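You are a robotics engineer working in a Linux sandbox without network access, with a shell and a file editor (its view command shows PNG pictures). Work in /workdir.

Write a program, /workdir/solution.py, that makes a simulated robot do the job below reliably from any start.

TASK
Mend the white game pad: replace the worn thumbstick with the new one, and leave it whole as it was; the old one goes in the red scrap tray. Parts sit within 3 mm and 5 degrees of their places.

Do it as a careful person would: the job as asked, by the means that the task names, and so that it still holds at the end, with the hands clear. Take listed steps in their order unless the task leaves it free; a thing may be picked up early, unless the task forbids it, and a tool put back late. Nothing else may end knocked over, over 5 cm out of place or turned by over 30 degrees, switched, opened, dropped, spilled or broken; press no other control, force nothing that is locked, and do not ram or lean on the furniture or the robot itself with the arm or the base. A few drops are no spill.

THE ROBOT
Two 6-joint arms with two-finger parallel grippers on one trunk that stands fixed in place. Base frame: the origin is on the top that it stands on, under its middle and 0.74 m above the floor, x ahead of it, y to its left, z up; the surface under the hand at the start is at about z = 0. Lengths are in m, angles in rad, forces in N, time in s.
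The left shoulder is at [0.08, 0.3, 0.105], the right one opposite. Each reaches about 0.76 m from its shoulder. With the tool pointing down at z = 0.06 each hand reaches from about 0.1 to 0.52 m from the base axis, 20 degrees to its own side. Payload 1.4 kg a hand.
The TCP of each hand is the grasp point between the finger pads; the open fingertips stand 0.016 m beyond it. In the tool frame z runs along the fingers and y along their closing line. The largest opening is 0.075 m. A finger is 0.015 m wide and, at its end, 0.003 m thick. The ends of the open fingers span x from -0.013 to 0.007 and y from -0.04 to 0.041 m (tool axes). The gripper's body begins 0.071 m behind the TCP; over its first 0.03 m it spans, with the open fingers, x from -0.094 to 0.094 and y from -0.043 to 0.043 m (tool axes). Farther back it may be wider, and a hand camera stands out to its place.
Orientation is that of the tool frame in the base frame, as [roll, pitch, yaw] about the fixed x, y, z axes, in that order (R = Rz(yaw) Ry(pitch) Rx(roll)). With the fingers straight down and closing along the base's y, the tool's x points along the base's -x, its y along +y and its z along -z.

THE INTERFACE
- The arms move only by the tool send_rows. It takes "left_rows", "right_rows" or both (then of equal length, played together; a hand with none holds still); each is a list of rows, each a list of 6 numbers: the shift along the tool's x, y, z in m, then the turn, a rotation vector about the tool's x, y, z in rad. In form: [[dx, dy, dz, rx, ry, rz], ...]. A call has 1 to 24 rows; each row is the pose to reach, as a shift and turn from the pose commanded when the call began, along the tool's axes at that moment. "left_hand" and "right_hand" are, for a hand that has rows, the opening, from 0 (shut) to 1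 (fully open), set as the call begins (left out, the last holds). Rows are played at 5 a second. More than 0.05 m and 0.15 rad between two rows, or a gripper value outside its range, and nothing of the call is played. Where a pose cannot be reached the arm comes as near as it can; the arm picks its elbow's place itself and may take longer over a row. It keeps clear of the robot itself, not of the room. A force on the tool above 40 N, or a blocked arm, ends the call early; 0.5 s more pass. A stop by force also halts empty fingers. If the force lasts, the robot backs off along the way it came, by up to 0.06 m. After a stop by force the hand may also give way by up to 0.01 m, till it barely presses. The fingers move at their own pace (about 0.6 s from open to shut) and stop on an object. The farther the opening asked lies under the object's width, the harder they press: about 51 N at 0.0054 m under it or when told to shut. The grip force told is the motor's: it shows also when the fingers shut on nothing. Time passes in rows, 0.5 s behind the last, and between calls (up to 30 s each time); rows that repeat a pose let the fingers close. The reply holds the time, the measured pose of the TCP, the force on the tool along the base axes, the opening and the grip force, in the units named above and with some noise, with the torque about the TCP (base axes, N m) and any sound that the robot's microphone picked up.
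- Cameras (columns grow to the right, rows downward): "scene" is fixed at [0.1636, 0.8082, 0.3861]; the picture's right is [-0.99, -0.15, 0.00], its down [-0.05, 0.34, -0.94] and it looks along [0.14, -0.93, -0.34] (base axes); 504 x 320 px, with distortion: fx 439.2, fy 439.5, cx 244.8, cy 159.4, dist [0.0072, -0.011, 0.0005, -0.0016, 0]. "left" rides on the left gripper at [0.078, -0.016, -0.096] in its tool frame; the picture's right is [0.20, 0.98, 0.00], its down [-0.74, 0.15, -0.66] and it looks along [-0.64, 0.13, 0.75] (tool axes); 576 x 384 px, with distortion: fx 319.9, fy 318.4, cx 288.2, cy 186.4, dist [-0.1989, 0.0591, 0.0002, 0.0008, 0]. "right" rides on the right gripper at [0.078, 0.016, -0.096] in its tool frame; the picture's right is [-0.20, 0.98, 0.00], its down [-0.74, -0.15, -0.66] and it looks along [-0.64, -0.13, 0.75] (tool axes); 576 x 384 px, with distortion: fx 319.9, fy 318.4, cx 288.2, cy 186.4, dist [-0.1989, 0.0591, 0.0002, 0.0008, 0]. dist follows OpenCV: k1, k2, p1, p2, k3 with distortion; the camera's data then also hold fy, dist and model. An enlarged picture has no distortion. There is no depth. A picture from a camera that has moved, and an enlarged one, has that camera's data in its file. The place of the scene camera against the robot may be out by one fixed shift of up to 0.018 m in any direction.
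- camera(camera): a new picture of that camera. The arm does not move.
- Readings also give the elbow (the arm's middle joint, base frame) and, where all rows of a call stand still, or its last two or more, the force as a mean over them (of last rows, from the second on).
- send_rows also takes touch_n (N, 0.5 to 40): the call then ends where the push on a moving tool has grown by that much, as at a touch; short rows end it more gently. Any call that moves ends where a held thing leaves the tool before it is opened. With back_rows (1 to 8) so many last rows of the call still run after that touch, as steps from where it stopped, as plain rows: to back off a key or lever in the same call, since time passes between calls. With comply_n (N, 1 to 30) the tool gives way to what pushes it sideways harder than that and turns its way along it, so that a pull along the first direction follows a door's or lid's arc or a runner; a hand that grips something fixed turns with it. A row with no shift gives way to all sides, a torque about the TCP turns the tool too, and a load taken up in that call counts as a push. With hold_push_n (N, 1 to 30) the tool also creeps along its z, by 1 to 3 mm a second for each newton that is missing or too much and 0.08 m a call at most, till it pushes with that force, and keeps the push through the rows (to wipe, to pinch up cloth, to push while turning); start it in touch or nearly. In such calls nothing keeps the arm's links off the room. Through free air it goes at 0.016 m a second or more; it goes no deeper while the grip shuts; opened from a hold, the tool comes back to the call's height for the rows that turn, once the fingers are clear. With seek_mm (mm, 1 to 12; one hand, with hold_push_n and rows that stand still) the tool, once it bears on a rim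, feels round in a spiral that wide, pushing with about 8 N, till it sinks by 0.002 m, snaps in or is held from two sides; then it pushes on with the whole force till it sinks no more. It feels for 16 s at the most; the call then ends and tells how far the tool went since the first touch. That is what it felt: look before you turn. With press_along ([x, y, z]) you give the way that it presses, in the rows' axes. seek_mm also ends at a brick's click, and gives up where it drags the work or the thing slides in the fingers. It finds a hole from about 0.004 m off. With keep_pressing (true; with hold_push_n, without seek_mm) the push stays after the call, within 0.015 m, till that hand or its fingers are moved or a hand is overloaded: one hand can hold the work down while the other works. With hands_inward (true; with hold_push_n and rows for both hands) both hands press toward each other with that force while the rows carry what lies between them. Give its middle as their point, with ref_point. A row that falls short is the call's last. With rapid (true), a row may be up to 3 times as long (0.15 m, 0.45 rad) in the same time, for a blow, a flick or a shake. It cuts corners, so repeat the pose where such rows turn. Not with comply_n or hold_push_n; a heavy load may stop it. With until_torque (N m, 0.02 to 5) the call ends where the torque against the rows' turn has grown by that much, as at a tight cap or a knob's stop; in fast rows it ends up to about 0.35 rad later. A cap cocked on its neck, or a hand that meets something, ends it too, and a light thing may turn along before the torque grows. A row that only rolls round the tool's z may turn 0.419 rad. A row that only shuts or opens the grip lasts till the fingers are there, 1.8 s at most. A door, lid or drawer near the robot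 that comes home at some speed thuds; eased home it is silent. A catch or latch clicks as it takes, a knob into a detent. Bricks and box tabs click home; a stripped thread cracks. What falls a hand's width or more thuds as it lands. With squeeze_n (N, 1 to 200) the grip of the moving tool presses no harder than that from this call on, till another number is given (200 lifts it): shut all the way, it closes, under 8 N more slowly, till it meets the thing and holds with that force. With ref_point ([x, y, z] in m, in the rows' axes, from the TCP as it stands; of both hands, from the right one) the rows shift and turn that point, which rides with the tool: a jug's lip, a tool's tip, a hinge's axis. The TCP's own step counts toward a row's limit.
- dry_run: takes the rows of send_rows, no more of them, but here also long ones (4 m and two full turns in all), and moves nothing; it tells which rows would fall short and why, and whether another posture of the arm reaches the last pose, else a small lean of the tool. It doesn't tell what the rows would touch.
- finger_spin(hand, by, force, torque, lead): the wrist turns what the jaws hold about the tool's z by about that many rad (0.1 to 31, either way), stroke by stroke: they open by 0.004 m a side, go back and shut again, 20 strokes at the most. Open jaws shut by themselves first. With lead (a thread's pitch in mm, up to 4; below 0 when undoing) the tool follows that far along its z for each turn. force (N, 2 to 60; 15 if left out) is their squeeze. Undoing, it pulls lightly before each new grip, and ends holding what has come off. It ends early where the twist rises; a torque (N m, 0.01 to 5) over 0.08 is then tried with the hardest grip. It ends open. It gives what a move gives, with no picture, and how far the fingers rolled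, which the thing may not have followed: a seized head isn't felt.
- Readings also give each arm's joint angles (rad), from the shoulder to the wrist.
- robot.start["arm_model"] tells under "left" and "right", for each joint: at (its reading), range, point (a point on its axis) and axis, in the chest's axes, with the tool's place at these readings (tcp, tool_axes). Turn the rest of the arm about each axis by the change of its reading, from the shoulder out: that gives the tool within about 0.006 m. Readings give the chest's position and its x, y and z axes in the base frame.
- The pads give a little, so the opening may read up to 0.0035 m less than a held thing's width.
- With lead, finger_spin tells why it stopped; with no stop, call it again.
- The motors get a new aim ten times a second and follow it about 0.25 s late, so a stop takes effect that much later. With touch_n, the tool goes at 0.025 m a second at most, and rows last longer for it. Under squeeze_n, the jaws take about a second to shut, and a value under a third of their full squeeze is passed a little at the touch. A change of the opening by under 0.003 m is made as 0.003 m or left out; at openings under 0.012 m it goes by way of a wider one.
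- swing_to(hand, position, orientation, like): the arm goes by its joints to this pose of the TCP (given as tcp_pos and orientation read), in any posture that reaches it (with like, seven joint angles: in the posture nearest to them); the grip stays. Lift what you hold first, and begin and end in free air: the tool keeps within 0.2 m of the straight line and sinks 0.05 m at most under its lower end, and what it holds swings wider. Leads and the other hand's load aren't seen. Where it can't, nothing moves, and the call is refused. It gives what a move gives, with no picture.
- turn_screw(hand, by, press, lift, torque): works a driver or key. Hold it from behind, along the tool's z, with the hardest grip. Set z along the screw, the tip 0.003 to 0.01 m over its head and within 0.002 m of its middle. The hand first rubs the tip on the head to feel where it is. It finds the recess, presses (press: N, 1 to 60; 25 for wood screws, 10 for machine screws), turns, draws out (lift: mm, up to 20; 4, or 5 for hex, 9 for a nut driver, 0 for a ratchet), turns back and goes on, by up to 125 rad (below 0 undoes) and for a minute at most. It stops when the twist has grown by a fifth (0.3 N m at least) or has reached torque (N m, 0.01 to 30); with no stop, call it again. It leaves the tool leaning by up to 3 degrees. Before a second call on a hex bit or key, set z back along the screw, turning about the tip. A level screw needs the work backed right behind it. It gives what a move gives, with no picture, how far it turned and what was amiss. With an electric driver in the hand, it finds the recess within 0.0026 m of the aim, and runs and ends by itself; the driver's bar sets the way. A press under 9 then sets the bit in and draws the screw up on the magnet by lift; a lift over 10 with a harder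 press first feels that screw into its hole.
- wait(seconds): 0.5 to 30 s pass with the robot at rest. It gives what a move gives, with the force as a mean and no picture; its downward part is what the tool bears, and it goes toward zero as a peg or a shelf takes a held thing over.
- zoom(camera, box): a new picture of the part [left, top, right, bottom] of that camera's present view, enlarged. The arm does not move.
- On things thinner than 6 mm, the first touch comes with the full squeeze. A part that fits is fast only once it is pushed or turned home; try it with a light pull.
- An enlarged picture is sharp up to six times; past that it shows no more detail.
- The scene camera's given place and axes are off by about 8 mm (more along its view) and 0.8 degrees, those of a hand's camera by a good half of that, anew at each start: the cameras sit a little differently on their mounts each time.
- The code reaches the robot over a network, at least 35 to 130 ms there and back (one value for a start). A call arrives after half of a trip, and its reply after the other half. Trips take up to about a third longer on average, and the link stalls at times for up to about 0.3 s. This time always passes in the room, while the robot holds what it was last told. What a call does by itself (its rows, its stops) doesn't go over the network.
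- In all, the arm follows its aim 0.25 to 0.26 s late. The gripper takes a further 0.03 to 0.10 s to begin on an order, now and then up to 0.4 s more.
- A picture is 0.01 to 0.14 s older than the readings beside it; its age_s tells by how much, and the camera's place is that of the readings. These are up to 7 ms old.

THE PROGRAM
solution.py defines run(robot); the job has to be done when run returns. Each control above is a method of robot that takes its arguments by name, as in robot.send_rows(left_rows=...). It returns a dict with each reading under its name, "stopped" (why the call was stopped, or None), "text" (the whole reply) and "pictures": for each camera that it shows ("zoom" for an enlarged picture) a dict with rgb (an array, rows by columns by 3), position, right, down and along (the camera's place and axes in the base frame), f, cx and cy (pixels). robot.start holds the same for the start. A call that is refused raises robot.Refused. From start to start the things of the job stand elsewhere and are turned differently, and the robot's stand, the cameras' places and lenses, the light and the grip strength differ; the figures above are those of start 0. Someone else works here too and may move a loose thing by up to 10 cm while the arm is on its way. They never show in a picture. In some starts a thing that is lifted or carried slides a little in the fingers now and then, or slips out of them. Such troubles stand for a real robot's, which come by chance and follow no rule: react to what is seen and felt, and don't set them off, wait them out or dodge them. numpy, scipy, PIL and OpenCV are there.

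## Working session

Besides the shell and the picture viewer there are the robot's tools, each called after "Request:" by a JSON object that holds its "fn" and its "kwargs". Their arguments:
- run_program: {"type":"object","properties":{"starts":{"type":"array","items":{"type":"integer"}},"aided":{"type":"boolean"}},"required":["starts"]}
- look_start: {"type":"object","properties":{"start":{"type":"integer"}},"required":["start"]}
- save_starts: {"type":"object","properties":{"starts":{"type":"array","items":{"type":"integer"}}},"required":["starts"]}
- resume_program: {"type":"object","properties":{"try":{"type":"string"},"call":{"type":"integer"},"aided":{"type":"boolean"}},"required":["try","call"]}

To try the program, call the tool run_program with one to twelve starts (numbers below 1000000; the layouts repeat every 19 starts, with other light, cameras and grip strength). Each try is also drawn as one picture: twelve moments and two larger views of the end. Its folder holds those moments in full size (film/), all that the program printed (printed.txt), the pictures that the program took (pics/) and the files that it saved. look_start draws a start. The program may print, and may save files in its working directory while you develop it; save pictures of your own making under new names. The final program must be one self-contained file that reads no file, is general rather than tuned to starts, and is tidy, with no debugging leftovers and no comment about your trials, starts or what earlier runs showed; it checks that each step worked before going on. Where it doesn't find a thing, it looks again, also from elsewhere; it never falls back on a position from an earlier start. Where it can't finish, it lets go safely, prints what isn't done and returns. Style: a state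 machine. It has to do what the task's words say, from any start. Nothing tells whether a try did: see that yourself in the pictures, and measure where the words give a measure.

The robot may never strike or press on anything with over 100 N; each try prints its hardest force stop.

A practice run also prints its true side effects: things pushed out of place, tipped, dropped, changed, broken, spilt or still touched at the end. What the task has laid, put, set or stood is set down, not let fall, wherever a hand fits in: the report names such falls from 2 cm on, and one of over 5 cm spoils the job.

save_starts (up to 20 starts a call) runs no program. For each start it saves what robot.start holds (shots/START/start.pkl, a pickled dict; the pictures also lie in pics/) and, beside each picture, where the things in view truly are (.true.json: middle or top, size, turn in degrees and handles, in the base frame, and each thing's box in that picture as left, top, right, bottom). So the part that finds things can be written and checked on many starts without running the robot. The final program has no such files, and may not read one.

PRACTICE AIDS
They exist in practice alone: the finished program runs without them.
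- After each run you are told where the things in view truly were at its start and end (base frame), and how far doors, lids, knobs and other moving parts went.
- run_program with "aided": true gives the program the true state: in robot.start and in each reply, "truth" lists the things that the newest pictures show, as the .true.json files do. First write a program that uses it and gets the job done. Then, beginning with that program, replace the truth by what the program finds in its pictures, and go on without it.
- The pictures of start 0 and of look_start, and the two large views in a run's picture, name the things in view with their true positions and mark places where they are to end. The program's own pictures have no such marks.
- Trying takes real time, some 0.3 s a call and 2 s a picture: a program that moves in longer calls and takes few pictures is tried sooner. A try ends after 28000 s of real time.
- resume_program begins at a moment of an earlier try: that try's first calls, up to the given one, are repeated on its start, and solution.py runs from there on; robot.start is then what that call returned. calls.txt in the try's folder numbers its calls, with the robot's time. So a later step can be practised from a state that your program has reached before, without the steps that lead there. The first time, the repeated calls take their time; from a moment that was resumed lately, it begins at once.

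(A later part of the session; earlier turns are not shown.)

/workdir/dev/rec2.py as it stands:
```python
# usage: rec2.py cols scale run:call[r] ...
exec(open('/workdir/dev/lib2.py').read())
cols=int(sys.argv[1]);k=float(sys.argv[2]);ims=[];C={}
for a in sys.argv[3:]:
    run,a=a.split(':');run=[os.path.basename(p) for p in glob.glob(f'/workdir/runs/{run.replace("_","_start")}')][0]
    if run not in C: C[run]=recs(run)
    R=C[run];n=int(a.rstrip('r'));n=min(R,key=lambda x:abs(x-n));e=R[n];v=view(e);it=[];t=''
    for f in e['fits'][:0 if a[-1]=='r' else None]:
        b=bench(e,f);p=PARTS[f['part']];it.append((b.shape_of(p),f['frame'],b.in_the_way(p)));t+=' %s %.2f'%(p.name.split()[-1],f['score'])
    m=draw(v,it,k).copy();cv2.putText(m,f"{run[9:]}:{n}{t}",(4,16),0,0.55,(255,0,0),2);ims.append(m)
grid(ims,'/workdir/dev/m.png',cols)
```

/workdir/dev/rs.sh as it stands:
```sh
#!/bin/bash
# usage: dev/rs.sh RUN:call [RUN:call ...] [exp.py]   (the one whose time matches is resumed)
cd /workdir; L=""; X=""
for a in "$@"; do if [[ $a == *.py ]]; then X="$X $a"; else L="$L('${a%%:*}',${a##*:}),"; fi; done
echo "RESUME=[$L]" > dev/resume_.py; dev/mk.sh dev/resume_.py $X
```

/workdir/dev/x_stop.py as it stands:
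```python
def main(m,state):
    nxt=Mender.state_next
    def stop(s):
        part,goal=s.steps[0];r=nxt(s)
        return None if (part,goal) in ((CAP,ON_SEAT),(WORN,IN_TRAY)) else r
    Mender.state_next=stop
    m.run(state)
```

```bash
cd /workdir && cat src/d_view.py dev/harness.py dev/common.py; dev/rs.sh 042_start52:213 042_start54:366 dev/x_stop.py
```

```text
# --------------------------------------------------------------------------
# Pictures, and fitting edge models to them.
# --------------------------------------------------------------------------
# How the colour changes from outside to inside of an edge, by look (R, G, B).
CONTRASTS = np.array([(0, 0, 0), (-.33, -.34, -.33), (.33, .34, .33), (-.9, .7, .6), (.6, .5, -1.),
                      (-1., -.2, .7), (.9, -.45, -.75), (-.5, .1, -.5), (.7, -.8, -.5)])


class View:
    """An enlarged (so undistorted) picture with its camera's pose in some frame."""

    def __init__(self, picture, camera, cover=()):
        self.rgb = picture["rgb"]
        self.image = cv2.GaussianBlur(self.rgb.astype(np.float32), (0, 0), 0.8)
        self.focal = float(picture["f"])
        self.centre = np.array([picture["cx"], picture["cy"]], float) - 0.5
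        self.size = np.array(self.rgb.shape[1::-1])
        self.camera = camera
        self.cover = cover  # convex bodies in front, in the camera's frame

    def project(self, local):
        return local[..., :2] / np.maximum(local[..., 2:], 1.0) * self.focal + self.centre

    def pixels(self, points):
        return self.project(apply(inv(self.camera), points))

    def rays(self, pixels):
        pixels = np.asarray(pixels, float)
        local = np.concatenate([(pixels - self.centre) / self.focal, np.ones_like(pixels[..., :1])], -1)
        return unit(local @ self.camera[:3, :3].T)

    def on_level(self, pixels, z):
        rays = self.rays(pixels)
        return self.camera[:3, 3] + rays * (z - self.camera[2, 3]) / np.minimum(rays[..., 2:], -1e-3)

    def spans(self, local, margin):
        """Which points (camera frame) lie in the picture."""
        pixels = self.project(local)
        return ((pixels > margin) & (pixels < self.size - 1 - margin)).all(1) & (local[:, 2] > 20)

    def shows(self, local):
        """Which points (camera frame) lie in the picture and not behind the fingers."""
        seen = self.spans(local, 4)
        for planes in (body.equations - (0, 0, 0, 1.0) for body in self.cover):
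            slope = local @ planes[:, :3].T
            limit = -planes[:, 3] / np.where(np.abs(slope) < 1e-9, 1e-9, slope)
            enter = np.where(slope < 0, limit, 0).max(1)
            leave = np.where(slope >= 0, limit, 1).min(1).clip(None, 1)
            seen &= enter >= leave
        return seen

    def sample(self, pixels, image=None):
        pixels = np.ascontiguousarray(pixels, np.float32)
        return cv2.remap(self.image if image is None else image, pixels, None, cv2.INTER_LINEAR,
                         borderMode=cv2.BORDER_REPLICATE)


class Trace:
    """The contour of a shape as one view should show it."""

    def __init__(self, view, shape, frame, others=None):
        self.view = view
        eye = view.camera[:3, 3]
        index, looks = shape.contour(apply(inv(frame), eye))
        points = shape.edges[index, :3]
        keep = view.shows(apply(inv(view.camera) @ frame, points))
        if others is not None:
            keep &= ~others.hides(apply(frame, points), eye)
        self.index, self.looks = index[keep], looks[keep]
        self.edges = shape.edges[self.index]
        into = inv(view.camera) @ frame
        points = self.edges[:, :3]
        self.local = apply(into, points)
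        self.pixels = self.view.project(self.local)
        along = self.view.project(apply(into, points + 0.1 * self.edges[:, 3:6])) - self.pixels
        out = self.view.project(apply(into, points + 0.1 * self.edges[:, 12:15])) - self.pixels
        normals = unit(along[:, ::-1] * (1, -1))
        self.normals = normals * np.where(np.sum(normals * out, 1) < 0, -1, 1)[:, None]
        self.lengths = np.minimum(np.linalg.norm(along, axis=1) * 10 * self.edges[:, 15], 12)
        # A contour that runs all one way, as of a thing seen edge on, counts for little.
        least, most = np.linalg.eigvalsh(self.normals.T @ (self.normals * self.lengths[:, None]))
        self.share = self.edges[:, 15].sum() / max(shape.edges[index, 15].sum(), 1e-6) * min(4 * least / (most + 1e-6), 1)

    def jacobian(self, frame):
        """Change of each piece's place along its normal with a twist in the shape's frame."""
        depth = self.local[:, 2:]
        gradient = np.c_[self.normals, -np.sum(self.normals * self.local[:, :2] / depth, 1)]
        gradient = (gradient * self.view.focal / depth) @ (inv(self.view.camera) @ frame)[:3, :3]
        return np.c_[gradient, np.cross(self.edges[:, :3], gradient)]

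    def responses(self, reach):
        """Edge strength across each piece, raw and as a share of the brightness there."""
        steps = np.arange(-reach - 2, reach + 3)
        across = self.pixels[:, None] + self.normals[:, None] * steps[:, None]
        side = self.normals[:, None, ::-1] * (1.3, -1.3)
        colours = sum(self.view.sample(across + k * side) for k in (-1, 0, 1)) / 3
        change = (colours[:, :-2] - colours[:, 2:]) / 2
        raw = np.where((self.looks == ANY)[:, None], np.sqrt(np.mean(change ** 2, 2)),
                       np.einsum("nkc,nc->nk", change, CONTRASTS[self.looks]))
        shaded = np.isin(self.looks, (ORANGE, BLUE))  # in deep shade these are just dark
        raw[shaded] = np.maximum(raw[shaded], 0.5 * change[shaded] @ CONTRASTS[DARK])
        return raw, raw / (colours[:, 1:-1].mean(2) + 45)

    def measure(self, reach):
        """Offset of the likeliest edge from each piece, and how clear that edge is (0 to 1)."""
        raw, share = self.responses(reach)
        before, middle, after = raw[:, :-2], raw[:, 1:-1], raw[:, 2:]
        steps = np.arange(-reach, reach + 1)
        clear = np.tanh(np.maximum(share[:, 1:-1] - 0.006, 0) / 0.06)
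        clear *= (middle >= before) & (middle > after)
        best = np.argmax(clear * np.exp(-0.7 * (steps / reach) ** 2), 1)
        pick = np.arange(len(best)), best
        bend = np.minimum(before[pick] - 2 * middle[pick] + after[pick], -1e-6)
        fine = np.clip((before[pick] - after[pick]) / (2 * bend), -0.5, 0.5)
        return steps[best] + fine, clear[pick]


class Fit:
    """A fitted pose, its covariance, how much of its contour shows, and how well the picture bears that out."""

    def __init__(self, frame, covariance, share=0.0, score=0.0):
        self.frame, self.covariance, self.share, self.score = frame, covariance, share, score
        self.proof = score * min(share / 0.7, 1)


def best(fits):
    return max(fits, key=lambda fit: fit.score, default=Fit(None, None))


def refine(view, shape, frame, centre, covariance, others=None):
    """Moves a shape's pose onto the edges in a view; the covariance holds it near `centre`."""
    prior = np.linalg.inv(covariance)
    for reach in (10, 7, 5, 3, 3, 2):
        trace = Trace(view, shape, frame, others)
        if len(trace.index) < 12:
            return Fit(frame, covariance)
        offsets, clear = trace.measure(reach)
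        slopes, lengths = trace.jacobian(frame), trace.lengths
        drift, step = twist(inv(centre) @ frame), np.zeros(6)
        for scale in (0.6, 0.45, 0.3, 0.3):
            error = (offsets - slopes @ step) / (scale * reach)
            weight = clear * lengths / 12 / (1 + error ** 2) ** 2 / max(0.3 * reach, 1.2) ** 2
            normal = slopes.T @ (slopes * weight[:, None]) + prior
            step = np.linalg.solve(normal, slopes.T @ (offsets * weight) - prior @ drift)
        frame = frame @ from_twist(step)
    support = np.minimum(clear * 2, 1) * np.exp(-((offsets - slopes @ step) / 1.3) ** 2)
    return Fit(frame, np.linalg.inv(normal), trace.share, support @ lengths / lengths.sum())


def edge_maps(view, shrink):
    """Coarse edge strength along x and y for every look."""
    small = cv2.resize(view.image, None, fx=1 / shrink, fy=1 / shrink, interpolation=cv2.INTER_AREA)
    small = cv2.GaussianBlur(small, (0, 0), 0.7)
    level = small.mean(2, keepdims=True) + 45
    slopes = [cv2.Sobel(small, cv2.CV_32F, *order, scale=-1 / 8) / level for order in ((1, 0), (0, 1))]
    contrasts = np.vstack([CONTRASTS[LIGHT], CONTRASTS[1:]]).astype(np.float32)
    maps = np.stack([s @ contrasts.T for s in slopes], -1)
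    strength = np.linalg.norm(maps, axis=-1, keepdims=True) + 1e-6
    free = np.ones(small.shape[:2], np.uint8)
    for body in view.cover:
        cv2.fillConvexPoly(free, cv2.convexHull(np.int32(view.project(body.points) / shrink)), 0)
    return maps / strength * np.tanh(np.maximum(strength - 0.008, 0) / 0.08) * free[..., None, None]


def search(view, shape, frames, reach, others=None, shrink=3, keep=3):
    """Slides each pose across the picture by up to `reach` mm; the best matches first."""
    border = 70
    maps = np.pad(edge_maps(view, shrink), ((border, border + 1), (border, border + 1), (0, 0), (0, 0)))
    maps = np.ascontiguousarray(maps.transpose(2, 3, 0, 1))
    shape, found = shape.thinned(1600), []
    for frame in frames:
        trace = Trace(view, shape, frame, others)
        if len(trace.index) < 12:
            continue
        pick = np.unique(np.linspace(0, len(trace.index) - 1, 130).astype(int))
        depth = np.median(trace.local[:, 2])
        span = int(np.clip(reach * view.focal / depth / shrink, 1, border))
        u, v = np.round((trace.pixels[pick] + 0.5) / shrink - 0.5).astype(int).T + border - span
        looks, normals = trace.looks[pick], trace.normals[pick].astype(np.float32)
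        windows = np.lib.stride_tricks.sliding_window_view(maps, (2 * span + 1,) * 2, (2, 3))[looks, :, v, u]
        match = np.einsum("nk,nkij->nij", normals, windows)
        match = np.where((looks == ANY)[:, None, None], 0.7 * match * match, match * np.abs(match.clip(-0.5)))
        score = match.sum(0) / (len(pick) + 15) * min(trace.share / 0.7, 1)
        v, u = np.unravel_index(np.argmax(score), score.shape)
        slide = np.array([u - span, v - span, 0]) * shrink * depth / view.focal
        found.append((score[v, u], shifted(frame, view.camera[:3, :3] @ slide)))
    return [frame for _, frame in sorted(found, key=lambda item: -item[0])[:keep]]


# ---------------- development harness (not part of the final program) ----------------
import os
PARTS={p.name:p for p in (CROSS,DISC,PLATE,CAP,BRACKET,WORN,SOUND,NEW,PAD,TRAY)}
REC=[];LOG=open('log.txt','w')
def log(*a): print(*a,file=LOG,flush=True)
class Counted:
    def __init__(s,r): s.r=r;s.n=0;s.start=r.start;s.Refused=r.Refused;s.last=r.start;s.truth=r.start.get('truth')
    def __getattr__(s,k):
        f=getattr(s.r,k)
        def g(**kw):
            s.n+=1;r=f(**kw)
            if 'time' in r: s.last=r
            if 'truth' in r: s.truth=r['truth']
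            h=[x for x in r['text'].split('\n') if x.startswith('heard') or 'reach' in x]
            if h or r.get('stopped'): log('     call',s.n,k,h,r.get('stopped'))
            return r
        return g
class Pk(pickle.Pickler):
    def persistent_id(s,o):
        if isinstance(o,Part): return ('part',o.name)
        if isinstance(o,Arm): return ('arm',o.side)
class Up(pickle.Unpickler):
    def persistent_load(s,i): return PARTS[i[1]] if i[0]=='part' else getattr(s.m,i[1])
def save(m,state):
    n=m.left.robot.n
    arms={a.side:{k:(v.__dict__ if k=='chain' else v) for k,v in a.__dict__.items() if k not in('robot','listener')} for a in (m.left,m.right)}
    with open('ck.pkl','ab') as f: Pk(f).dump((n,state,arms,m.__dict__))
def load(robot,run,call):
    m=Mender.__new__(Mender);m.left=Arm.__new__(Arm);m.right=Arm.__new__(Arm);m.left.side='left';m.right.side='right';got=None
    f=open(f'/workdir/runs/{run}/ck.pkl','rb')
    while got is None:
        u=Up(f);u.m=m;c=u.load()
        if c[0]==call: got=c
    n,state,arms,d=got;m.__dict__.update(dict(askew=set(),states=0,**(dict(width=d['steps'][0][0].width,opening=d['steps'][0][0].opening))));m.__dict__.update(d);robot.n=n
    for a in (m.left,m.right):
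        a.__dict__.update(arms[a.side]);a.robot=robot;a.listener=m.listen;a.chain=Chain.__new__(Chain);a.chain.__dict__.update(arms[a.side]['chain'])
    return m,state
def wrap_(cls,name,after=None,before=None):
    f=getattr(cls,name)
    def g(s,*a,**k):
        if before: before(s,*a,**k)
        r=f(s,*a,**k)
        if after: after(s,r,*a,**k)
        return r
    setattr(cls,name,g)
T0=time.time()
for _n in [n for n in dir(Mender) if n.startswith('state_')]:
    def _b(s,_n=_n):
        save(s,_n[6:]);log('[%d] %s'%(s.left.robot.n,_n[6:].upper()),(s.part.name,s.goal) if s.steps else '','t=%.0f real=%.0f'%(s.left.robot.last['time'],time.time()-T0))
    wrap_(Mender,_n,before=_b)
def _pic(s,v,*a,**k):
    v.rec=dict(n=s.robot.n,side=s.side,jpg=cv2.imencode('.jpg',v.rgb,[1,97])[1],v={k:([b.points for b in x] if k=='cover' else x) for k,x in v.__dict__.items() if k not in('rgb','image')},tool=s.tool,mount=s.mount,width=s.width,fits=[],truth=s.robot.truth)
    REC.append(v.rec)
wrap_(Arm,'picture',_pic)
def _match(s,fit,view,part,guess,*a):
    view.rec['fits'].append(dict(part=part.name,frame=fit.frame,guess=guess,score=fit.score,fitted=[p.name for p in s.fitted],carried=s.carried and s.carried.name,in_hand=s.in_hand,places={p.name:f for p,f in s.places.items()},seats={p.name:f for p,f in s.seats.items()}))
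    log('   #%d'%view.rec['n'],view.rec['side'][0],part.name.split()[-1],'%.2f'%fit.score,'len %d'%(100*fit.share),'d',tw(inv(guess)@fit.frame).round(1))
wrap_(Bench,'match',_match)
wrap_(Arm,'calibrate',lambda s,f:log('   calib #%d'%s.robot.n,s.side,'%.2f'%LASTBEST[0].score,tw(LASTBEST[0].frame).round(1)))
LASTBEST=[None];_best=best
def best(f):
    LASTBEST[0]=_best(f);return LASTBEST[0]
def _go(s,r,*t,**k):
    d=s.tool[:3,3]-t[-1][:3,3]
    GO.append((s.robot.n,s.side,d,t[-1][:3,3],s.sag,s.friction))
    if np.abs(d).max()>6: log('   go',s.side,d.round(1))
GO=[];PL=[]
wrap_(Arm,'go',_go)
wrap_(Arm,'follow',lambda s,r,path,*a:PL.append((s.robot.n,s.side,len(path),r,s.aim,s.joints,path[-1]-s.links)))
def _cg(s,r): log('   INHAND',s.carried.name.split()[-1],'%.2f'%LASTFIT[0].score,tw(inv(s._ih)@s.in_hand).round(1))
wrap_(Bench,'check_grip',_cg,lambda s:setattr(s,'_ih',s.in_hand))
LASTFIT=[None];_refine=refine
def refine(*a,**k):
    LASTFIT[0]=_refine(*a,**k);return LASTFIT[0]
def _F(s): return np.array(s.robot.last[s.side+'_contact_force'])
wrap_(Arm,'land',lambda s,r,links,*a,**k:log('   land',tw(inv(s.chain.forward(links))@s.tool).round(1),'lead',((s.sag-np.sign(RUN_UP)*s.friction)*1000).round()))
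wrap_(Arm,'dip',lambda s,r,d:log('   dip',round(d,1),'z %.1f'%s.tool[2,3],_F(s)),lambda s,d:log('   from z %.1f'%s.tool[2,3]))
wrap_(Arm,'strain',lambda s,r,l,f:log('   strain',s.side,np.round(f[-1],1),tw(inv(s.chain.forward(l))@s.tool).round(1),_F(s)))
wrap_(Arm,'grip',lambda s,r,*a:log('   grip',a,'w %.1f'%s.width))
wrap_(Mender,'measure',lambda s,r:log('   MEASURE',tw(s.carried_off_seat()).round(1)))
wrap_(Bench,'off_seat',lambda s,r,arm,p:log('   OFF',p.name,(r*(1,1,57.3)).round(1)))
wrap_(Mender,'state_plan_pinch',lambda s,r:log('   pinch',s.arm.side,'part',fl(s.places[s.part]).round(1),'grasp',s.grasp[:3,3].round(1),'lean %.0f %.0f'%(lean_of(s.places[s.part]@s.grasp)/DEG,lean_of(s.grasp)/DEG),s.width,s.opening))
wrap_(Mender,'state_unload',lambda s,r:r!='locate' and log('   unload to',fl(s.target).round(1),r))
def _po(s,r,view,part,*a):
    for f in r[:1]: view.rec['fits'].append(dict(part=part.name,frame=f.frame,guess=f.frame,score=f.score,fitted=[p.name for p in s.fitted],carried=None,in_hand=s.in_hand,places={p.name:f for p,f in s.places.items()},seats={p.name:f for p,f in s.seats.items()}))
    log('   PORE #%d'%view.rec['n'],*['%.2f %s'%(f.proof,fl(f.frame).round(1)) for f in r[:3]])
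wrap_(Bench,"trace_askew",lambda s,r,part,g,*a:log("   ASKEW #%d %.2f"%(s.left.robot.n,r.proof),fl(r.frame).round(1),"d",tw(inv(g)@r.frame).round(1)))
wrap_(Bench,'pore_over',_po)
wrap_(Mender,'state_plan',lambda s,r:r in('find','steady') and log('   way',s.arm.side,fl(s.place_of(s.part)).round(),'->',fl(s.target).round(),s.last_leg))
_print=print
def print(*a,**k):
    _print(*a,**k)
    if 'file' not in k: _print('PRINT',*a,file=LOG,flush=True)
def run(robot):
    robot=Counted(robot)
    try:
        if 'RESUME' in globals():
            def when(r): return next(float(l.split()[1]) for l in open(f'/workdir/runs/{r[0]}/calls.txt') if l.split()[0]==str(r[1]))
            r=min(RESUME,key=lambda r:abs(when(r)-robot.start['time']));log('resumed',r)
            m,state=load(robot,*r)
            if 'main' in globals(): main(m,state)
            else: m.run(state)
        elif 'main' in globals(): main(robot)
        else: Mender(robot).run()
    finally: pickle.dump(REC,open('rec.pkl','wb'));pickle.dump((GO,PL),open('go.pkl','wb'))
import pickle,time
np.set_printoptions(precision=2,suppress=True,linewidth=200)
COL=[(255,0,255),(255,0,0),(0,255,0),(255,128,0),(0,0,255),(255,255,0),(0,255,255),(255,255,255),(0,255,255)]
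def draw(view,items,k=1):
    im=cv2.resize(view.rgb,None,fx=k,fy=k,interpolation=cv2.INTER_CUBIC)
    for it in items:
        t=Trace(view,*it)
        for p,l in zip(t.pixels,t.looks): cv2.circle(im,tuple(int(x) for x in np.round(((p+0.5)*k-0.5)*16)),int(8*k) if k>1 else 10,COL[l],-1,cv2.LINE_AA,4)
    return im
def grid(ims,out,cols=3):
    h=max(i.shape[0] for i in ims);w=max(i.shape[1] for i in ims)
    W=np.zeros((h*((len(ims)+cols-1)//cols),w*min(cols,len(ims)),3),np.uint8)
    for i,m in enumerate(ims): W[h*(i//cols):h*(i//cols)+m.shape[0],w*(i%cols):w*(i%cols)+m.shape[1]]=m
    cv2.imwrite(out,W[...,::-1])
def truth(r,name):
    t=r['truth']
    if isinstance(t,dict): t=t['things']
    return [x for x in t if x['name']==name and 'centre' in x]
def tw(F): return twist(F)*[1,1,1,57.3,57.3,57.3]
def fl(F): return np.r_[F[:3,3],yaw_of(F)/DEG,tilt_of(F)/DEG]
```

Request:
{"fn": "resume_program", "kwargs": {"try": "042_start52", "call": 213}}

```text
start 52: the program ran to its end; ended at 553 s after 81 calls; force stops 0; side effects: none; picture: runs/045_start52/film.png
truly, at the start (base frame, m): game pad body middle [0.341, 0.176, 0.029], turned -110.0 degrees; thumbstick middle [0.337, -0.082, 0.027], turned 136.0 degrees; thumbstick middle [0.346, 0.146, 0.041], turned -110.0 degrees; stick bracket middle [0.359, 0.169, 0.029], turned -110.0 degrees; face plate middle [0.362, 0.168, 0.033], turned -110.0 degrees; direction cross middle [0.388, 0.213, 0.051], turned -110.0 degrees; button disc middle [0.353, 0.117, 0.052], turned -110.0 degrees; worn thumbstick middle [0.364, 0.195, 0.041], turned -110.0 degrees; red scrap tray middle [0.355, -0.19, 0.019], turned -90.0 degrees; beige work mat middle [0.355, 0.065, 0.003], turned -90.0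 degrees; black video plug middle [0.399, 0.55, 0.006], turned 180.0 degrees; white usb plug middle [0.436, 0.55, 0.006], turned -180.0 degrees; white usb plug middle [0.474, 0.55, 0.006], turned 180.0 degrees; blue usb plug middle [0.511, 0.55, 0.006], turned -180.0 degrees; blue usb plug middle [0.549, 0.55, 0.006], turned 180.0 degrees; game pad leaflet middle [0.67, 0.003, 0.133], turned -100.0 degrees
truly, at the end (base frame, m): game pad body middle [0.299, 0.051, 0.029], turned -39.0 degrees; thumbstick middle [0.337, -0.082, 0.027], turned 136.0 degrees; thumbstick middle [0.328, 0.047, 0.041], turned -39.0 degrees; stick bracket middle [0.373, 0.292, 0.01], turned -34.0 degrees; lock cap middle [0.268, 0.304, 0.011], turned -37.0 degrees; face plate middle [0.358, 0.187, 0.019], turned -37.0 degrees; direction cross middle [0.246, 0.184, 0.011], turned -37.0 degrees; button disc middle [0.266, 0.244, 0.011], turned -38.0 degrees; worn thumbstick middle [0.359, -0.189, 0.031], turned -92.0 degrees; red scrap tray top [0.355, -0.19, 0.01], turned -90.0 degrees; red scrap tray middle [0.355, -0.19, 0.019], turned -90.0 degrees; beige work mat middle [0.355, 0.065, 0.003], turned -90.0 degrees; game pad leaflet middle [0.67, 0.003, 0.133], turned -100.0 degrees
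Done: stick bracket aside
Done: worn thumbstick into the tray
```

Request:
{"fn": "resume_program", "kwargs": {"try": "042_start54", "call": 366}}

```text
start 54: the program ran to its end; ended at 1373 s after 258 calls; force stops 1, the hardest at 41 N; side effects: none; picture: runs/046_start54/film.png
truly, at the start (base frame, m): game pad body middle [0.296, 0.197, 0.029], turned -118.0 degrees; thumbstick middle [0.286, -0.074, 0.027], turned -169.0 degrees; thumbstick middle [0.298, 0.167, 0.041], turned -118.0 degrees; stick bracket middle [0.313, 0.188, 0.029], turned -118.0 degrees; face plate middle [0.316, 0.187, 0.033], turned -118.0 degrees; direction cross middle [0.348, 0.228, 0.051], turned -118.0 degrees; button disc middle [0.3, 0.137, 0.052], turned -118.0 degrees; worn thumbstick middle [0.322, 0.213, 0.041], turned -118.0 degrees; red scrap tray middle [0.305, -0.19, 0.019], turned -90.0 degrees; beige work mat middle [0.305, 0.065, 0.003], turned -90.0 degrees; white usb plug middle [0.386, 0.55, 0.006], turned -180.0 degrees; white usb plug middle [0.424, 0.55, 0.006], turned 180.0 degrees; blue usb plug middle [0.461, 0.55, 0.006], turned -180.0 degrees; blue usb plug middle [0.499, 0.55, 0.006], turned 180.0 degrees; game pad leaflet middle [0.635, -0.057, 0.133], turned -95.0 degrees; white usb lead middle [0.405, 0.671, 0.003]
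truly, at the end (base frame, m): game pad body middle [0.302, 0.056, 0.029], turned -36.0 degrees; thumbstick middle [0.291, 0.084, 0.041], turned 144.0 degrees; thumbstick middle [0.333, 0.054, 0.041], turned -36.0 degrees; stick bracket middle [0.314, 0.073, 0.029], turned -36.0 degrees; lock cap middle [0.261, 0.303, 0.012], turned 41.0 degrees; face plate middle [0.337, 0.196, 0.019], turned -38.0 degrees; direction cross middle [0.242, 0.185, 0.011], turned -36.0 degrees; button disc middle [0.264, 0.243, 0.011], turned -37.0 degrees; worn thumbstick middle [0.312, -0.182, 0.031], turned -98.0 degrees; red scrap tray top [0.304, -0.188, 0.01], turned -90.0 degrees; red scrap tray middle [0.304, -0.188, 0.019], turned -90.0 degrees; beige work mat middle [0.304, 0.066, 0.003], turned -90.0 degrees; game pad leaflet middle [0.635, -0.057, 0.133], turned -95.0 degrees
Done: stick bracket onto its seat
Trouble in state 'grasp': the lock cap is not where it was
Trouble in state 'grasp': the left arm was stopped: stopped in row 12 (left hand): the force on the tool passed its limit at 41 N (the readings are from after the stop); the commanded pose is now the measured one
Trouble in state 'grasp': the fingers do not get into place around the lock cap
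Trouble in state 'grasp': the fingers do not get into place around the lock cap
Trouble in state 'grasp': the fingers do not get into place around the lock cap
Trouble in state 'grasp': the fingers do not get into place around the lock cap
Not done: lock cap onto its seat
Not done: face plate onto its seat
Not done: direction cross onto its seat
Not done: button disc onto its seat
Not done: game pad back
```

```bash
cd /workdir && python3 dev/lg.py 046_start54 | head -150; ls runs/046_start54
```

```text
046_start54
 RECOVER366 <OFF stick bracket [0.4 -1. 0.8]> <OFF stick bracket [0.7 -0.9 0.6]> 
[378] lock cap onto its seat: g380 (#386 cap 0.14) (#387 cap 0.21) <PRINT Trouble in state 'grasp': the lock cap is not where it was> RECOVER387 landx3
[396] lock cap onto its seat: 
[399] lock cap onto its seat: 
[403] lock cap onto its seat: 
[406] lock cap onto its seat: g409 <call 424 send_rows [] stopped in row 12 (left hand): the force on the tool passed its limit at 41 N (the readings are from after the stop); > <PRINT Trouble in state 'grasp': the left arm was stopped: stopped in row 12 (left hand): the force on the tool passed its limit at 41 N (the> RECOVER424 landx7
[436] lock cap onto its seat: 
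[441] lock cap onto its seat: 
[446] lock cap onto its seat: 
[450] lock cap onto its seat: 
[453] lock cap onto its seat: 
[458] lock cap onto its seat: 
[462] lock cap onto its seat: g467 <PRINT Trouble in state 'grasp': the fingers do not get into place around the lock cap> RECOVER485 landx9
[496] lock cap onto its seat: 
[501] lock cap onto its seat: 
[507] lock cap onto its seat: 
[511] lock cap onto its seat: g515 <PRINT Trouble in state 'grasp': the fingers do not get into place around the lock cap> RECOVER533 landx9
[545] lock cap onto its seat: 
[549] lock cap onto its seat: 
[554] lock cap onto its seat: g557 <PRINT Trouble in state 'grasp': the fingers do not get into place around the lock cap> RECOVER575 landx9
[587] lock cap onto its seat: 
[592] lock cap onto its seat: 
[597] lock cap onto its seat: g601 <PRINT Trouble in state 'grasp': the fingers do not get into place around the lock cap> <PRINT Not done: lock cap onto its seat> <PRINT Not done: face plate onto its seat> <PRINT Not done: direction cross onto its seat> <PRINT Not done: button disc onto its seat> <PRINT Not done: game pad back> landx9
calls.txt
ck.pkl
film
film.png
go.pkl
log.txt
pics
printed.txt
rec.pkl
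solution.py
```

```bash
cd /workdir && grep -n "^\[37[0-9]\]" runs/046_start54/log.txt | head -2; awk '/^\[378\]/,/^\[446\]/' runs/046_start54/log.txt | cut -c1-170 | head -120; python3 dev/rec2.py 3 1 046_54:380 046_54:382 046_54:384 046_54:386 046_54:387 046_54:396 046_54:409 046_54:415 046_54:467
```

```text
4:[371] LOCATE ('stick bracket', 'onto its seat') t=632 real=6
8:[376] INSPECT ('stick bracket', 'onto its seat') t=636 real=10
[378] NEXT ('stick bracket', 'onto its seat') t=636 real=12
PRINT Done: stick bracket onto its seat
[378] PLAN ('lock cap', 'onto its seat') t=636 real=12
   way left [274. 302.   0. -36.   0.] -> [331.  85.  27. -35.   0.] True
[378] FIND ('lock cap', 'onto its seat') t=636 real=12
   #380 l cap 0.98 len 100 d [-3.7  3.7 -5.1 -0.7  0.8  0.1]
[380] GRASP ('lock cap', 'onto its seat') t=642 real=16
   land [ 1.1  0.8 -0.7 -0.3  0.3 -0.3] lead [-10.  24.  18. -26. -20. -20.]
   #382 l cap 0.86 len 100 d [ 0.9 -0.5  0.8 -0.  -0.1  0.1]
   land [ 0.5  2.1  0.1 -0.3 -0.1 -0.1] lead [-10.  26.  16. -26. -22. -20.]
   #384 l cap 0.84 len 100 d [ 0.  -0.1  0.1 -0.1 -0.   0. ]
   land [-2.   2.4  0.3 -0.4 -0.1  0.2] lead [ -6.  24.  17. -28. -25. -15.]
   #386 l cap 0.14 len 100 d [-3.8 -1.7 -0.2 -0.1  0.1 -0. ]
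   #387 l cap 0.21 len 100 d [-4.8 -0.8 -0.1 -0.   0.  -0.1]
PRINT Trouble in state 'grasp': the lock cap is not where it was
[387] RECOVER ('lock cap', 'onto its seat') t=651 real=27
   grip (25,) w 24.7
[390] LOCATE ('lock cap', 'onto its seat') t=657 real=32
   #392 l pad 0.96 len 4 d [ 2.8  4.7  0.5  0.1 -0.2 -0.3]
   PORE #393 0.98 [270.7 309.2  -2.7 -45.4  46.2] 0.94 [271.7 309.   -4.4 -39.   45.4] 0.84 [267.  311.    6.  -44.4  50.6]
   ASKEW #394 0.92 [268.3 310.8   4.7 -45.8  47.1] d [-7.3  0.2  3.2  0.8  0.7 -0.1]
   ASKEW #395 0.91 [268.3 310.8   4.7 -38.1  47. ] d [-9.   1.3  4.2 -1.9  2.4 -0.2]
   ASKEW #396 0.93 [268.2 310.8   4.8 -45.9  48. ] d [ 1.6  0.7 -0.1  3.1 -3.1  0.1]
[396] PLAN ('lock cap', 'onto its seat') t=662 real=44
[396] PLAN_PINCH ('lock cap', 'onto its seat') t=662 real=44
   pinch left part [268.2 310.8   4.8 -45.9  48. ] grasp [-3.5  0.9 17.3] lean 32 16 12 26
[396] FIND ('lock cap', 'onto its seat') t=662 real=45
   #398 l pad 0.99 len 0 d [ 1.3 -2.4  1.8  0.  -0.3 -0.6]
   PORE #399 0.58 [267.2 312.3   5.  -46.9  77. ] 0.35 [267.7 311.9   2.8 -43.7  48.8]
   PORE #399 0.65 [267.3 312.1   5.7 -41.5  88.3]
   ASKEW #399 0.65 [267.3 312.1   6.5 -41.5  88.3] d [-2.3  0.3 -0.  -1.9 41.  -0.8]
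[399] PLAN ('lock cap', 'onto its seat') t=671 real=59
[399] PLAN_PINCH ('lock cap', 'onto its seat') t=671 real=59
   pinch left part [267.3 312.1   6.5 -41.5  88.3] grasp [-12.    3.2  13.2] lean 33 56 12 20
[399] FIND ('lock cap', 'onto its seat') t=671 real=60
   #402 l pad 0.80 len 14 d [-0.9 -0.7 -1.3  0.4  0.4  0.2]
   PORE #403 0.61 [266.9 311.4   5.6 -35.   89.6]
   PORE #403 0.61 [266.9 311.4   5.6 -40.5  89.7]
   ASKEW #403 0.61 [266.9 311.4   6.5 -41.4  89.6] d [-0.1 -0.7  0.3 -0.1  1.3 -0.1]
[403] PLAN ('lock cap', 'onto its seat') t=686 real=81
[403] PLAN_PINCH ('lock cap', 'onto its seat') t=686 real=81
   pinch left part [266.9 311.4   6.5 -41.4  89.6] grasp [-14.1   0.   14.3] lean 34 56 12 26
[403] FIND ('lock cap', 'onto its seat') t=686 real=81
   #405 l pad 0.99 len 0 d [ 0.4 -0.1  0.1 -0.  -0.   0.2]
   PORE #406 0.58 [267.  311.8   6.  -40.7  89.9]
   PORE #406 0.58 [267.  311.8   6.  -46.2  89.9]
   ASKEW #406 0.58 [266.9 311.7   6.5 -40.9  90. ] d [ 0.   0.2 -0.2 -0.1  0.4  0.3]
[406] PLAN ('lock cap', 'onto its seat') t=702 real=101
[406] PLAN_PINCH ('lock cap', 'onto its seat') t=702 real=101
   pinch left part [266.9 311.7   6.5 -40.9  90. ] grasp [-13.6   3.6  14.3] lean 35 56 12 26
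[406] FIND ('lock cap', 'onto its seat') t=702 real=101
   #408 l pad 0.83 len 6 d [ 0.1 -0.3 -0.5 -0.1  0.3 -0.3]
   PORE #409 0.59 [267.9 311.4   5.8 -40.3  89.9]
   PORE #409 0.59 [268.  311.4   5.7 -39.7  89.5]
   ASKEW #409 0.59 [268.  311.4   6.5 -39.7  89.5] d [ 0.1  0.5  1.   0.1 -0.5  1.4]
[409] GRASP ('lock cap', 'onto its seat') t=716 real=120
   land [  9.   -1.5 -13.3  -0.3   0.2  -0.4] lead [ -8.  31.  25. -33. -24. -19.]
   PORE #411 0.73 [268.  310.7  -3.6 -45.4  89.4] 0.55 [267.4 310.7   6.1 -45.4  89.6]
   ASKEW #411 0.73 [268.  310.6   1.4 -45.4  89.4] d [ 4.9 -1.2  0.6  0.  -0.2 -5.7]
   land [ 14.6  -2.1 -16.3  -0.6   0.5  -0.8] lead [ -5.  38.  32. -39. -31. -23.]
   PORE #413 0.74 [265.7 310.9  -4.  -39.3  89.5] 0.56 [265.8 311.5   5.6 -39.3  89.5]
   ASKEW #413 0.74 [266.1 311.1   1.  -39.3  89.5] d [ 0.4 -1.2 -1.7 -0.2  0.2  5.9]
   land [ 11.7  -1.7 -16.4  -0.4   0.6  -0.2] lead [ -6.  45.  38. -46. -35. -26.]
   PORE #415 0.72 [266.7 311.1  -4.8 -33.7  89.6] 0.55 [266.1 311.    4.1 -39.5  90. ]
   ASKEW #415 0.72 [266.8 311.    0.2 -33.7  89.6] d [0.9 0.3 0.6 0.2 0.  5.8]
   land [ 12.1  -0.6 -15.4   0.3   0.3   0.3] lead [ -5.  52.  45. -53. -35. -24.]
   PORE #417 0.74 [267.7 311.8  -4.6 -28.   89.3] 0.56 [266.6 311.3   3.8 -28.2  89.4]
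   ASKEW #417 0.74 [267.4 311.4   0.4 -28.   89.3] d [-0.1  0.8  0.1 -0.1 -0.3  5.7]
   land [ 12.8   1.1 -16.2   1.5   0.3   1.6] lead [ -1.  58.  52. -60. -28. -17.]
   PORE #419 0.75 [268.5 312.4  -4.5 -22.3  89.2] 0.57 [266.9 311.5   4.1 -29.2  89.1]
   ASKEW #419 0.75 [268.  311.8   0.5 -22.3  89.2] d [ 0.1  0.7  0.1  0.2 -0.1  6. ]
   land [ 14.4   2.2 -17.7   0.5   0.8   1.4] lead [ -3.  63.  56. -66. -26. -10.]
   PORE #421 0.56 [266.2 311.6   2.6 -28.7  90. ]
   PORE #421 0.56 [266.2 311.6   2.6 -17.6  90. ]
   ASKEW #421 0.56 [265.5 310.8   6.5 -17.6  90. ] d [-6.5  0.4 -0.8  0.3  0.6  4.7]
   land [ 13.8   6.1 -17.3  -0.5   1.2   1.4] lead [ -5.  67.  59. -68. -31.  -6.]
   ASKEW #423 0.81 [267.5 312.7  -1.4 -17.1  91. ] d [ 8.2 -1.7 -0.1  0.1  1.1  0. ]
     call 424 send_rows [] stopped in row 12 (left hand): the force on the tool passed its limit at 41 N (the readings are from after the stop); the commanded pose is now
PRINT Trouble in state 'grasp': the left arm was stopped: stopped in row 12 (left hand): the force on the tool passed its limit at 41 N (the readings are from after the s
[424] RECOVER ('lock cap', 'onto its seat') t=784 real=217
   grip (26,) w 26.0
[428] LOCATE ('lock cap', 'onto its seat') t=790 real=222
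   #432 l pad 0.96 len 4 d [ 0.4  3.7 -0.3  0.1  0.   0.3]
   PORE #433 0.98 [272.  309.4  -0.4 -25.7  43.3] 0.65 [271.  306.4   5.4 -25.1  25.2] 0.64 [275.3 308.3   3.1 -27.2  48.3]
   ASKEW #434 0.93 [270.1 310.3   4.4 -26.4  42.2] d [-4.4  1.5  2.3 -0.1 -1.3 -0.4]
   PORE #435 0.53 [269.7 306.8   8.4 -32.   26.8] 0.49 [268.9 307.4  10.5 -30.   25.3] 0.45 [272.6 307.2   4.5 -23.5  22.2]
   PORE #435 0.53 [270.  306.6   7.7 -26.9  27.3] 0.43 [268.4 307.9  12.  -24.1  25.3] 0.42 [272.5 304.5   0.8 -35.5  35.6]
   ASKEW #435 0.53 [269.8 306.8   8.3 -26.   26.6] d [-0.3 -1.   3.  -2.9  1.  -0.3]
   PORE #436 0.54 [273.2 308.9   8.5 -23.7  44.1] 0.48 [275.1 308.4   5.3 -27.5  49.4]
   PORE #436 0.54 [272.9 309.    9.1 -24.3  43.1] 0.48 [275.1 308.4   5.3 -22.4  49.5] 0.41 [277.4 307.9   1.6 -19.3  58.7]
   ASKEW #436 0.54 [272.9 309.    9.1 -24.3  43.1] d [ 1.5  2.8  5.6 -6.8  1.5  4.8]
[436] PLAN ('lock cap', 'onto its seat') t=796 real=253
[436] PLAN_PINCH ('lock cap', 'onto its seat') t=796 real=253
   pinch left part [270.1 310.3   4.4 -26.4  42.2] grasp [-3.9  2.2 14.8] lean 18 24 12 26
[436] FIND ('lock cap', 'onto its seat') t=796 real=253
   go left [-3.7  0.3 -6.6]
   #440 l pad 0.99 len 0 d [-0.3 -1.8  1.  -0.2 -0.1 -0.2]
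   ASKEW #441 0.92 [269.1 310.9   5.6 -23.7  60.3] d [-1.6  0.5  0.2  3.5 19.  -0.4]
[441] PLAN ('lock cap', 'onto its seat') t=820 real=262
[441] PLAN_PINCH ('lock cap', 'onto its seat') t=820 real=262
   pinch left part [269.1 310.9   5.6 -23.7  60.3] grasp [-5.   2.9 14.1] lean 28 32 12 20
[441] FIND ('lock cap', 'onto its seat') t=820 real=262
   #445 l pad 0.95 len 3 d [ 0.1 -1.7 -1.4  0.  -0.1 -0. ]
   PORE #446 0.83 [268.1 312.5   5.9 -20.5  85.4]
   ASKEW #446 0.83 [268.1 312.5   6.5 -20.5  85.4] d [-1.4  0.9 -1.2  8.5 23.9  0.6]
[446] PLAN ('lock cap', 'onto its seat') t=826 real=271
```

View /workdir/dev/m.png

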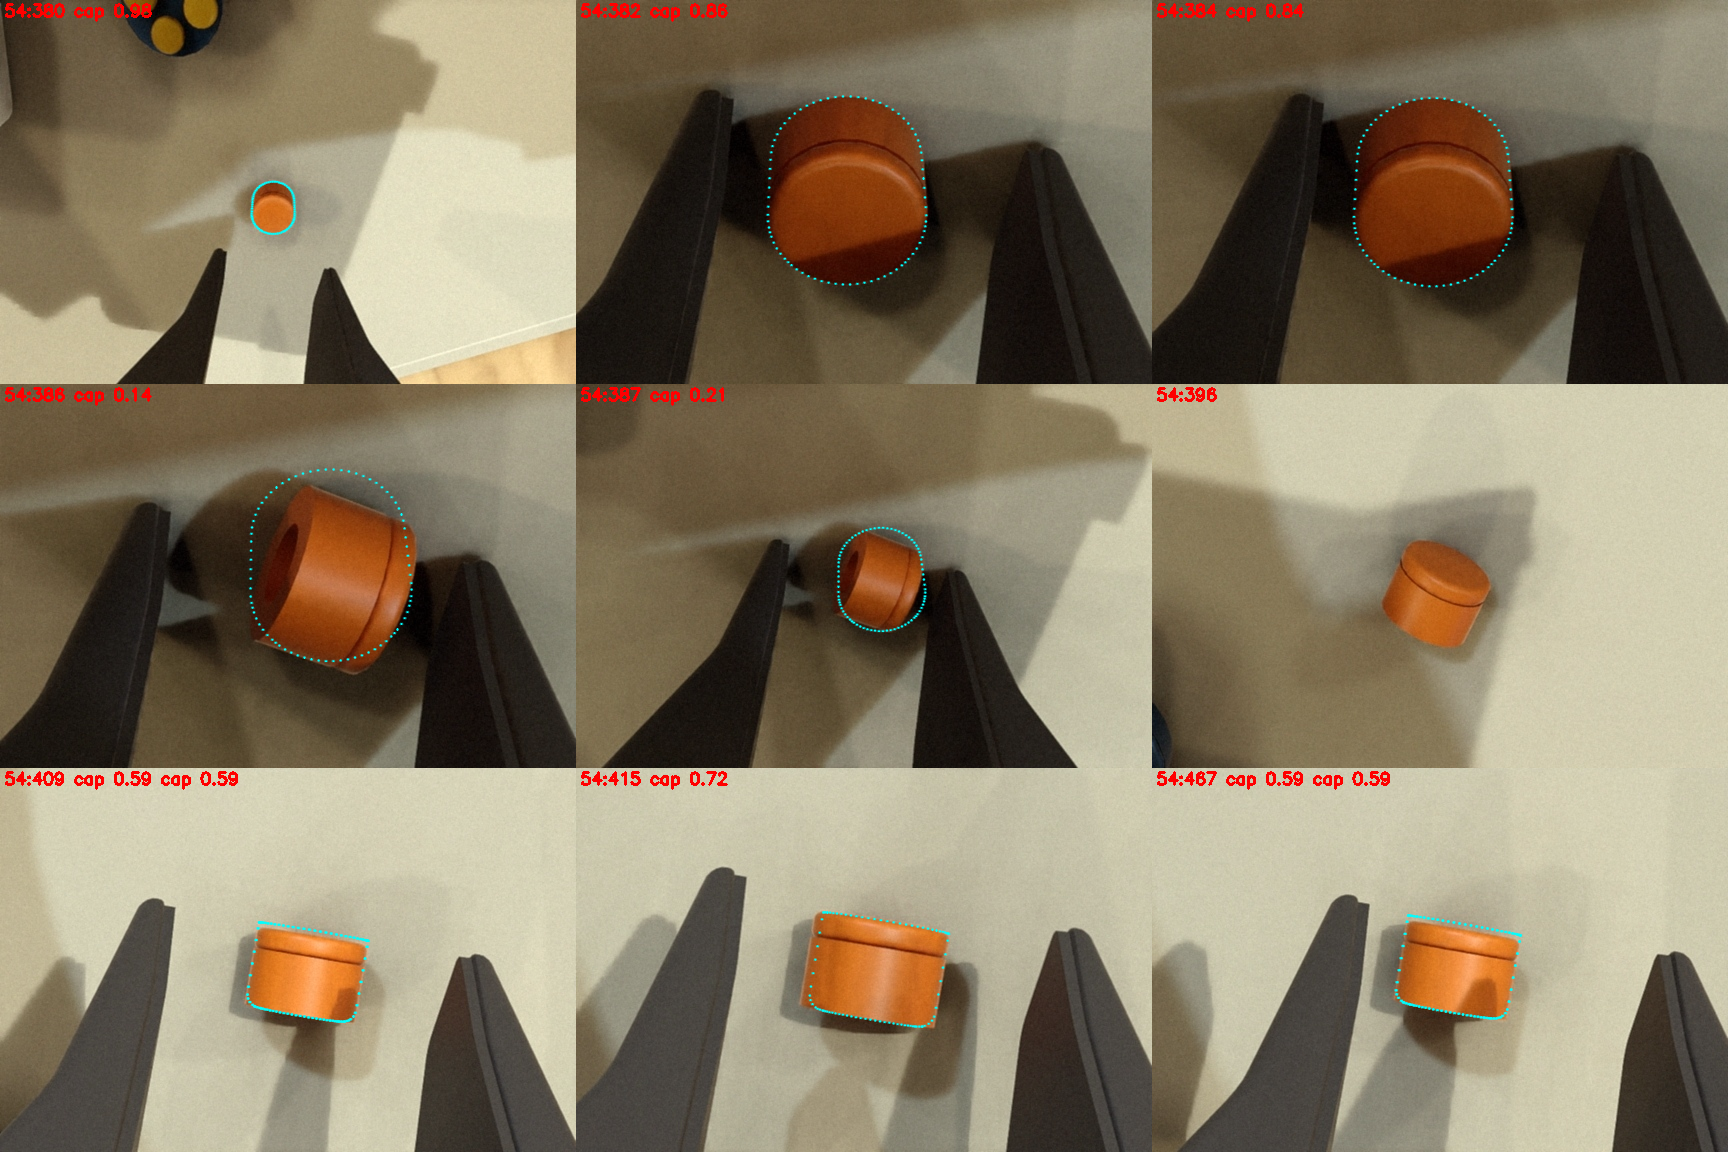

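View /workdir/runs/046_start54/film.png

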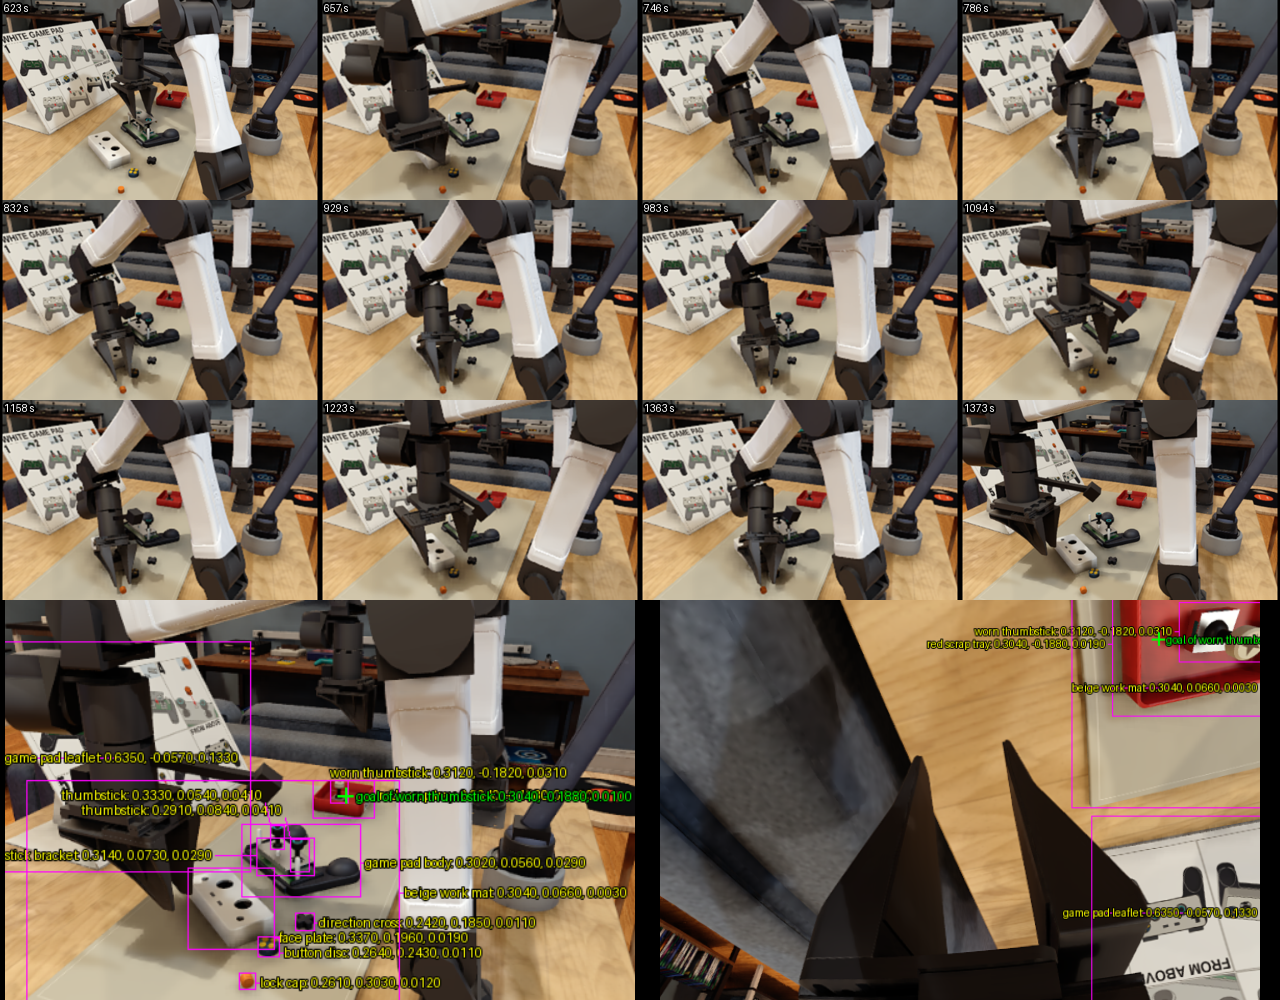

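```bash
cd /workdir && ls runs/046_start54/film; awk '/^\[467\]/,/^\[496\]/' runs/046_start54/log.txt | cut -c1-170 | head -30; cat dev/t24.py | head -30
```

```text
00_623s.png
01_657s.png
02_746s.png
03_786s.png
04_832s.png
05_929s.png
06_983s.png
07_1094s.png
08_1158s.png
09_1223s.png
10_1363s.png
11_1373s.png
[467] GRASP ('lock cap', 'onto its seat') t=879 real=343
   land [10.9 -3.5 -6.5  1.7  1.1  0.7] lead [ -4.  53.  43. -53. -18.  -6.]
   ASKEW #469 0.74 [269.1 311.9   6.5 -15.4  82.9] d [ 0.3  0.2  1.4 -1.  -2.2 -0.2]
   land [ 5.8 -4.4 -2.4  1.   0.4  0.7] lead [ -4.  59.  39. -60. -12.  -3.]
   ASKEW #471 0.74 [268.9 311.8   6.5 -14.8  89.2] d [-0.2 -0.2 -0.1  3.   5.5  0.1]
   land [ 11.   -0.6 -13.    0.8   0.7   1.6] lead [ -5.  64.  46. -64.  -9.   4.]
   PORE #473 0.75 [268.4 313.3  -3.  -14.7  89.1] 0.55 [266.9 312.4   6.3 -14.8  89.3]
   ASKEW #473 0.75 [267.9 312.7   2.  -14.7  89.1] d [ 3.6 -2.6 -1.4 -0.  -0.   0.1]
   land [ 12.7  -1.6 -15.5   1.4   0.5   1.3] lead [ -3.  67.  52. -67.  -2.   8.]
   PORE #475 0.74 [267.3 313.1  -3.6 -14.5  89.2] 0.55 [266.3 312.7   5.6 -14.5  89.2]
   ASKEW #475 0.74 [266.8 312.6   1.4 -14.5  89.2] d [ 0.  -1.1 -0.6 -0.2  0.3 -0. ]
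   land [ 13.4  -1.9 -15.9   1.3   0.9   1.3] lead [ -3.  70.  56. -68.   4.  11.]
   PORE #477 0.74 [267.  313.4  -4.3  -8.7  89.5] 0.56 [266.  312.9   5.1 -14.4  89.5]
   ASKEW #477 0.74 [266.5 312.8   0.7  -8.7  89.5] d [ 0.6 -0.5 -0.4  0.1  0.2  5.7]
   land [ 16.1  -0.1 -19.6   1.    1.4   1.5] lead [ -5.  70.  59. -68.   9.  13.]
   PORE #479 0.57 [265.5 312.5   4.3  -8.8  89.6]
   PORE #479 0.57 [265.5 312.5   4.3  -8.9  89.6]
   ASKEW #479 0.57 [265.1 312.    6.5  -8.9  89.6] d [-5.5  2.5 -0.4  0.1  0.  -0. ]
   land [ 13.7   0.5 -14.6   0.6   1.4   1.1] lead [ -7.  70.  59. -68.  10.  14.]
   PORE #481 0.56 [265.6 312.8   4.2  -9.4  86.7]
   PORE #481 0.56 [265.6 312.8   4.2  -9.5  86.7]
   ASKEW #481 0.56 [265.2 312.3   6.5  -9.5  86.7] d [ 0.2  0.2 -0.1 -1.2 -2.7  0.1]
   land [ 10.8  -0.7 -10.4  -0.1   1.1  -0.2] lead [ -9.  70.  59. -68.   8.   8.]
   PORE #483 0.57 [265.9 312.6   4.6  -2.5  88.6]
   PORE #483 0.57 [265.9 312.6   4.5   3.7  88.6]
   ASKEW #483 0.57 [265.5 312.3   6.5   3.7  88.6] d [ 0.1  0.1  0.2  1.1  1.6 12.8]
   land [ 17.4   8.2 -19.9  -1.1   1.5   1.8] lead [-16.  70.  59. -68.   1.   9.]
   PORE #485
   PORE #485
   ASKEW #485 0.67 [268.  314.2   0.3   4.   89.8] d [ 6.4 -2.9  0.1  0.8  1.   0. ]
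exec(open('/workdir/dev/lib2.py').read())
run=os.path.basename(glob.glob('/workdir/runs/'+sys.argv[1].replace('_','_start'))[0]);R=recs(run)
for n in sorted(R):
    if int(sys.argv[2])<=n<=int(sys.argv[3]):
        e=R[n];print(n,e['side'],e['tool'][:3,3].round(1),'tilt %.1f'%(180-tilt_of(e['tool'])/DEG),'w %.1f'%e['width'],[(f['part'].split()[-1],round(f['score'],2),fl(f['frame']).round(1).tolist()) for f in e['fits']])
```

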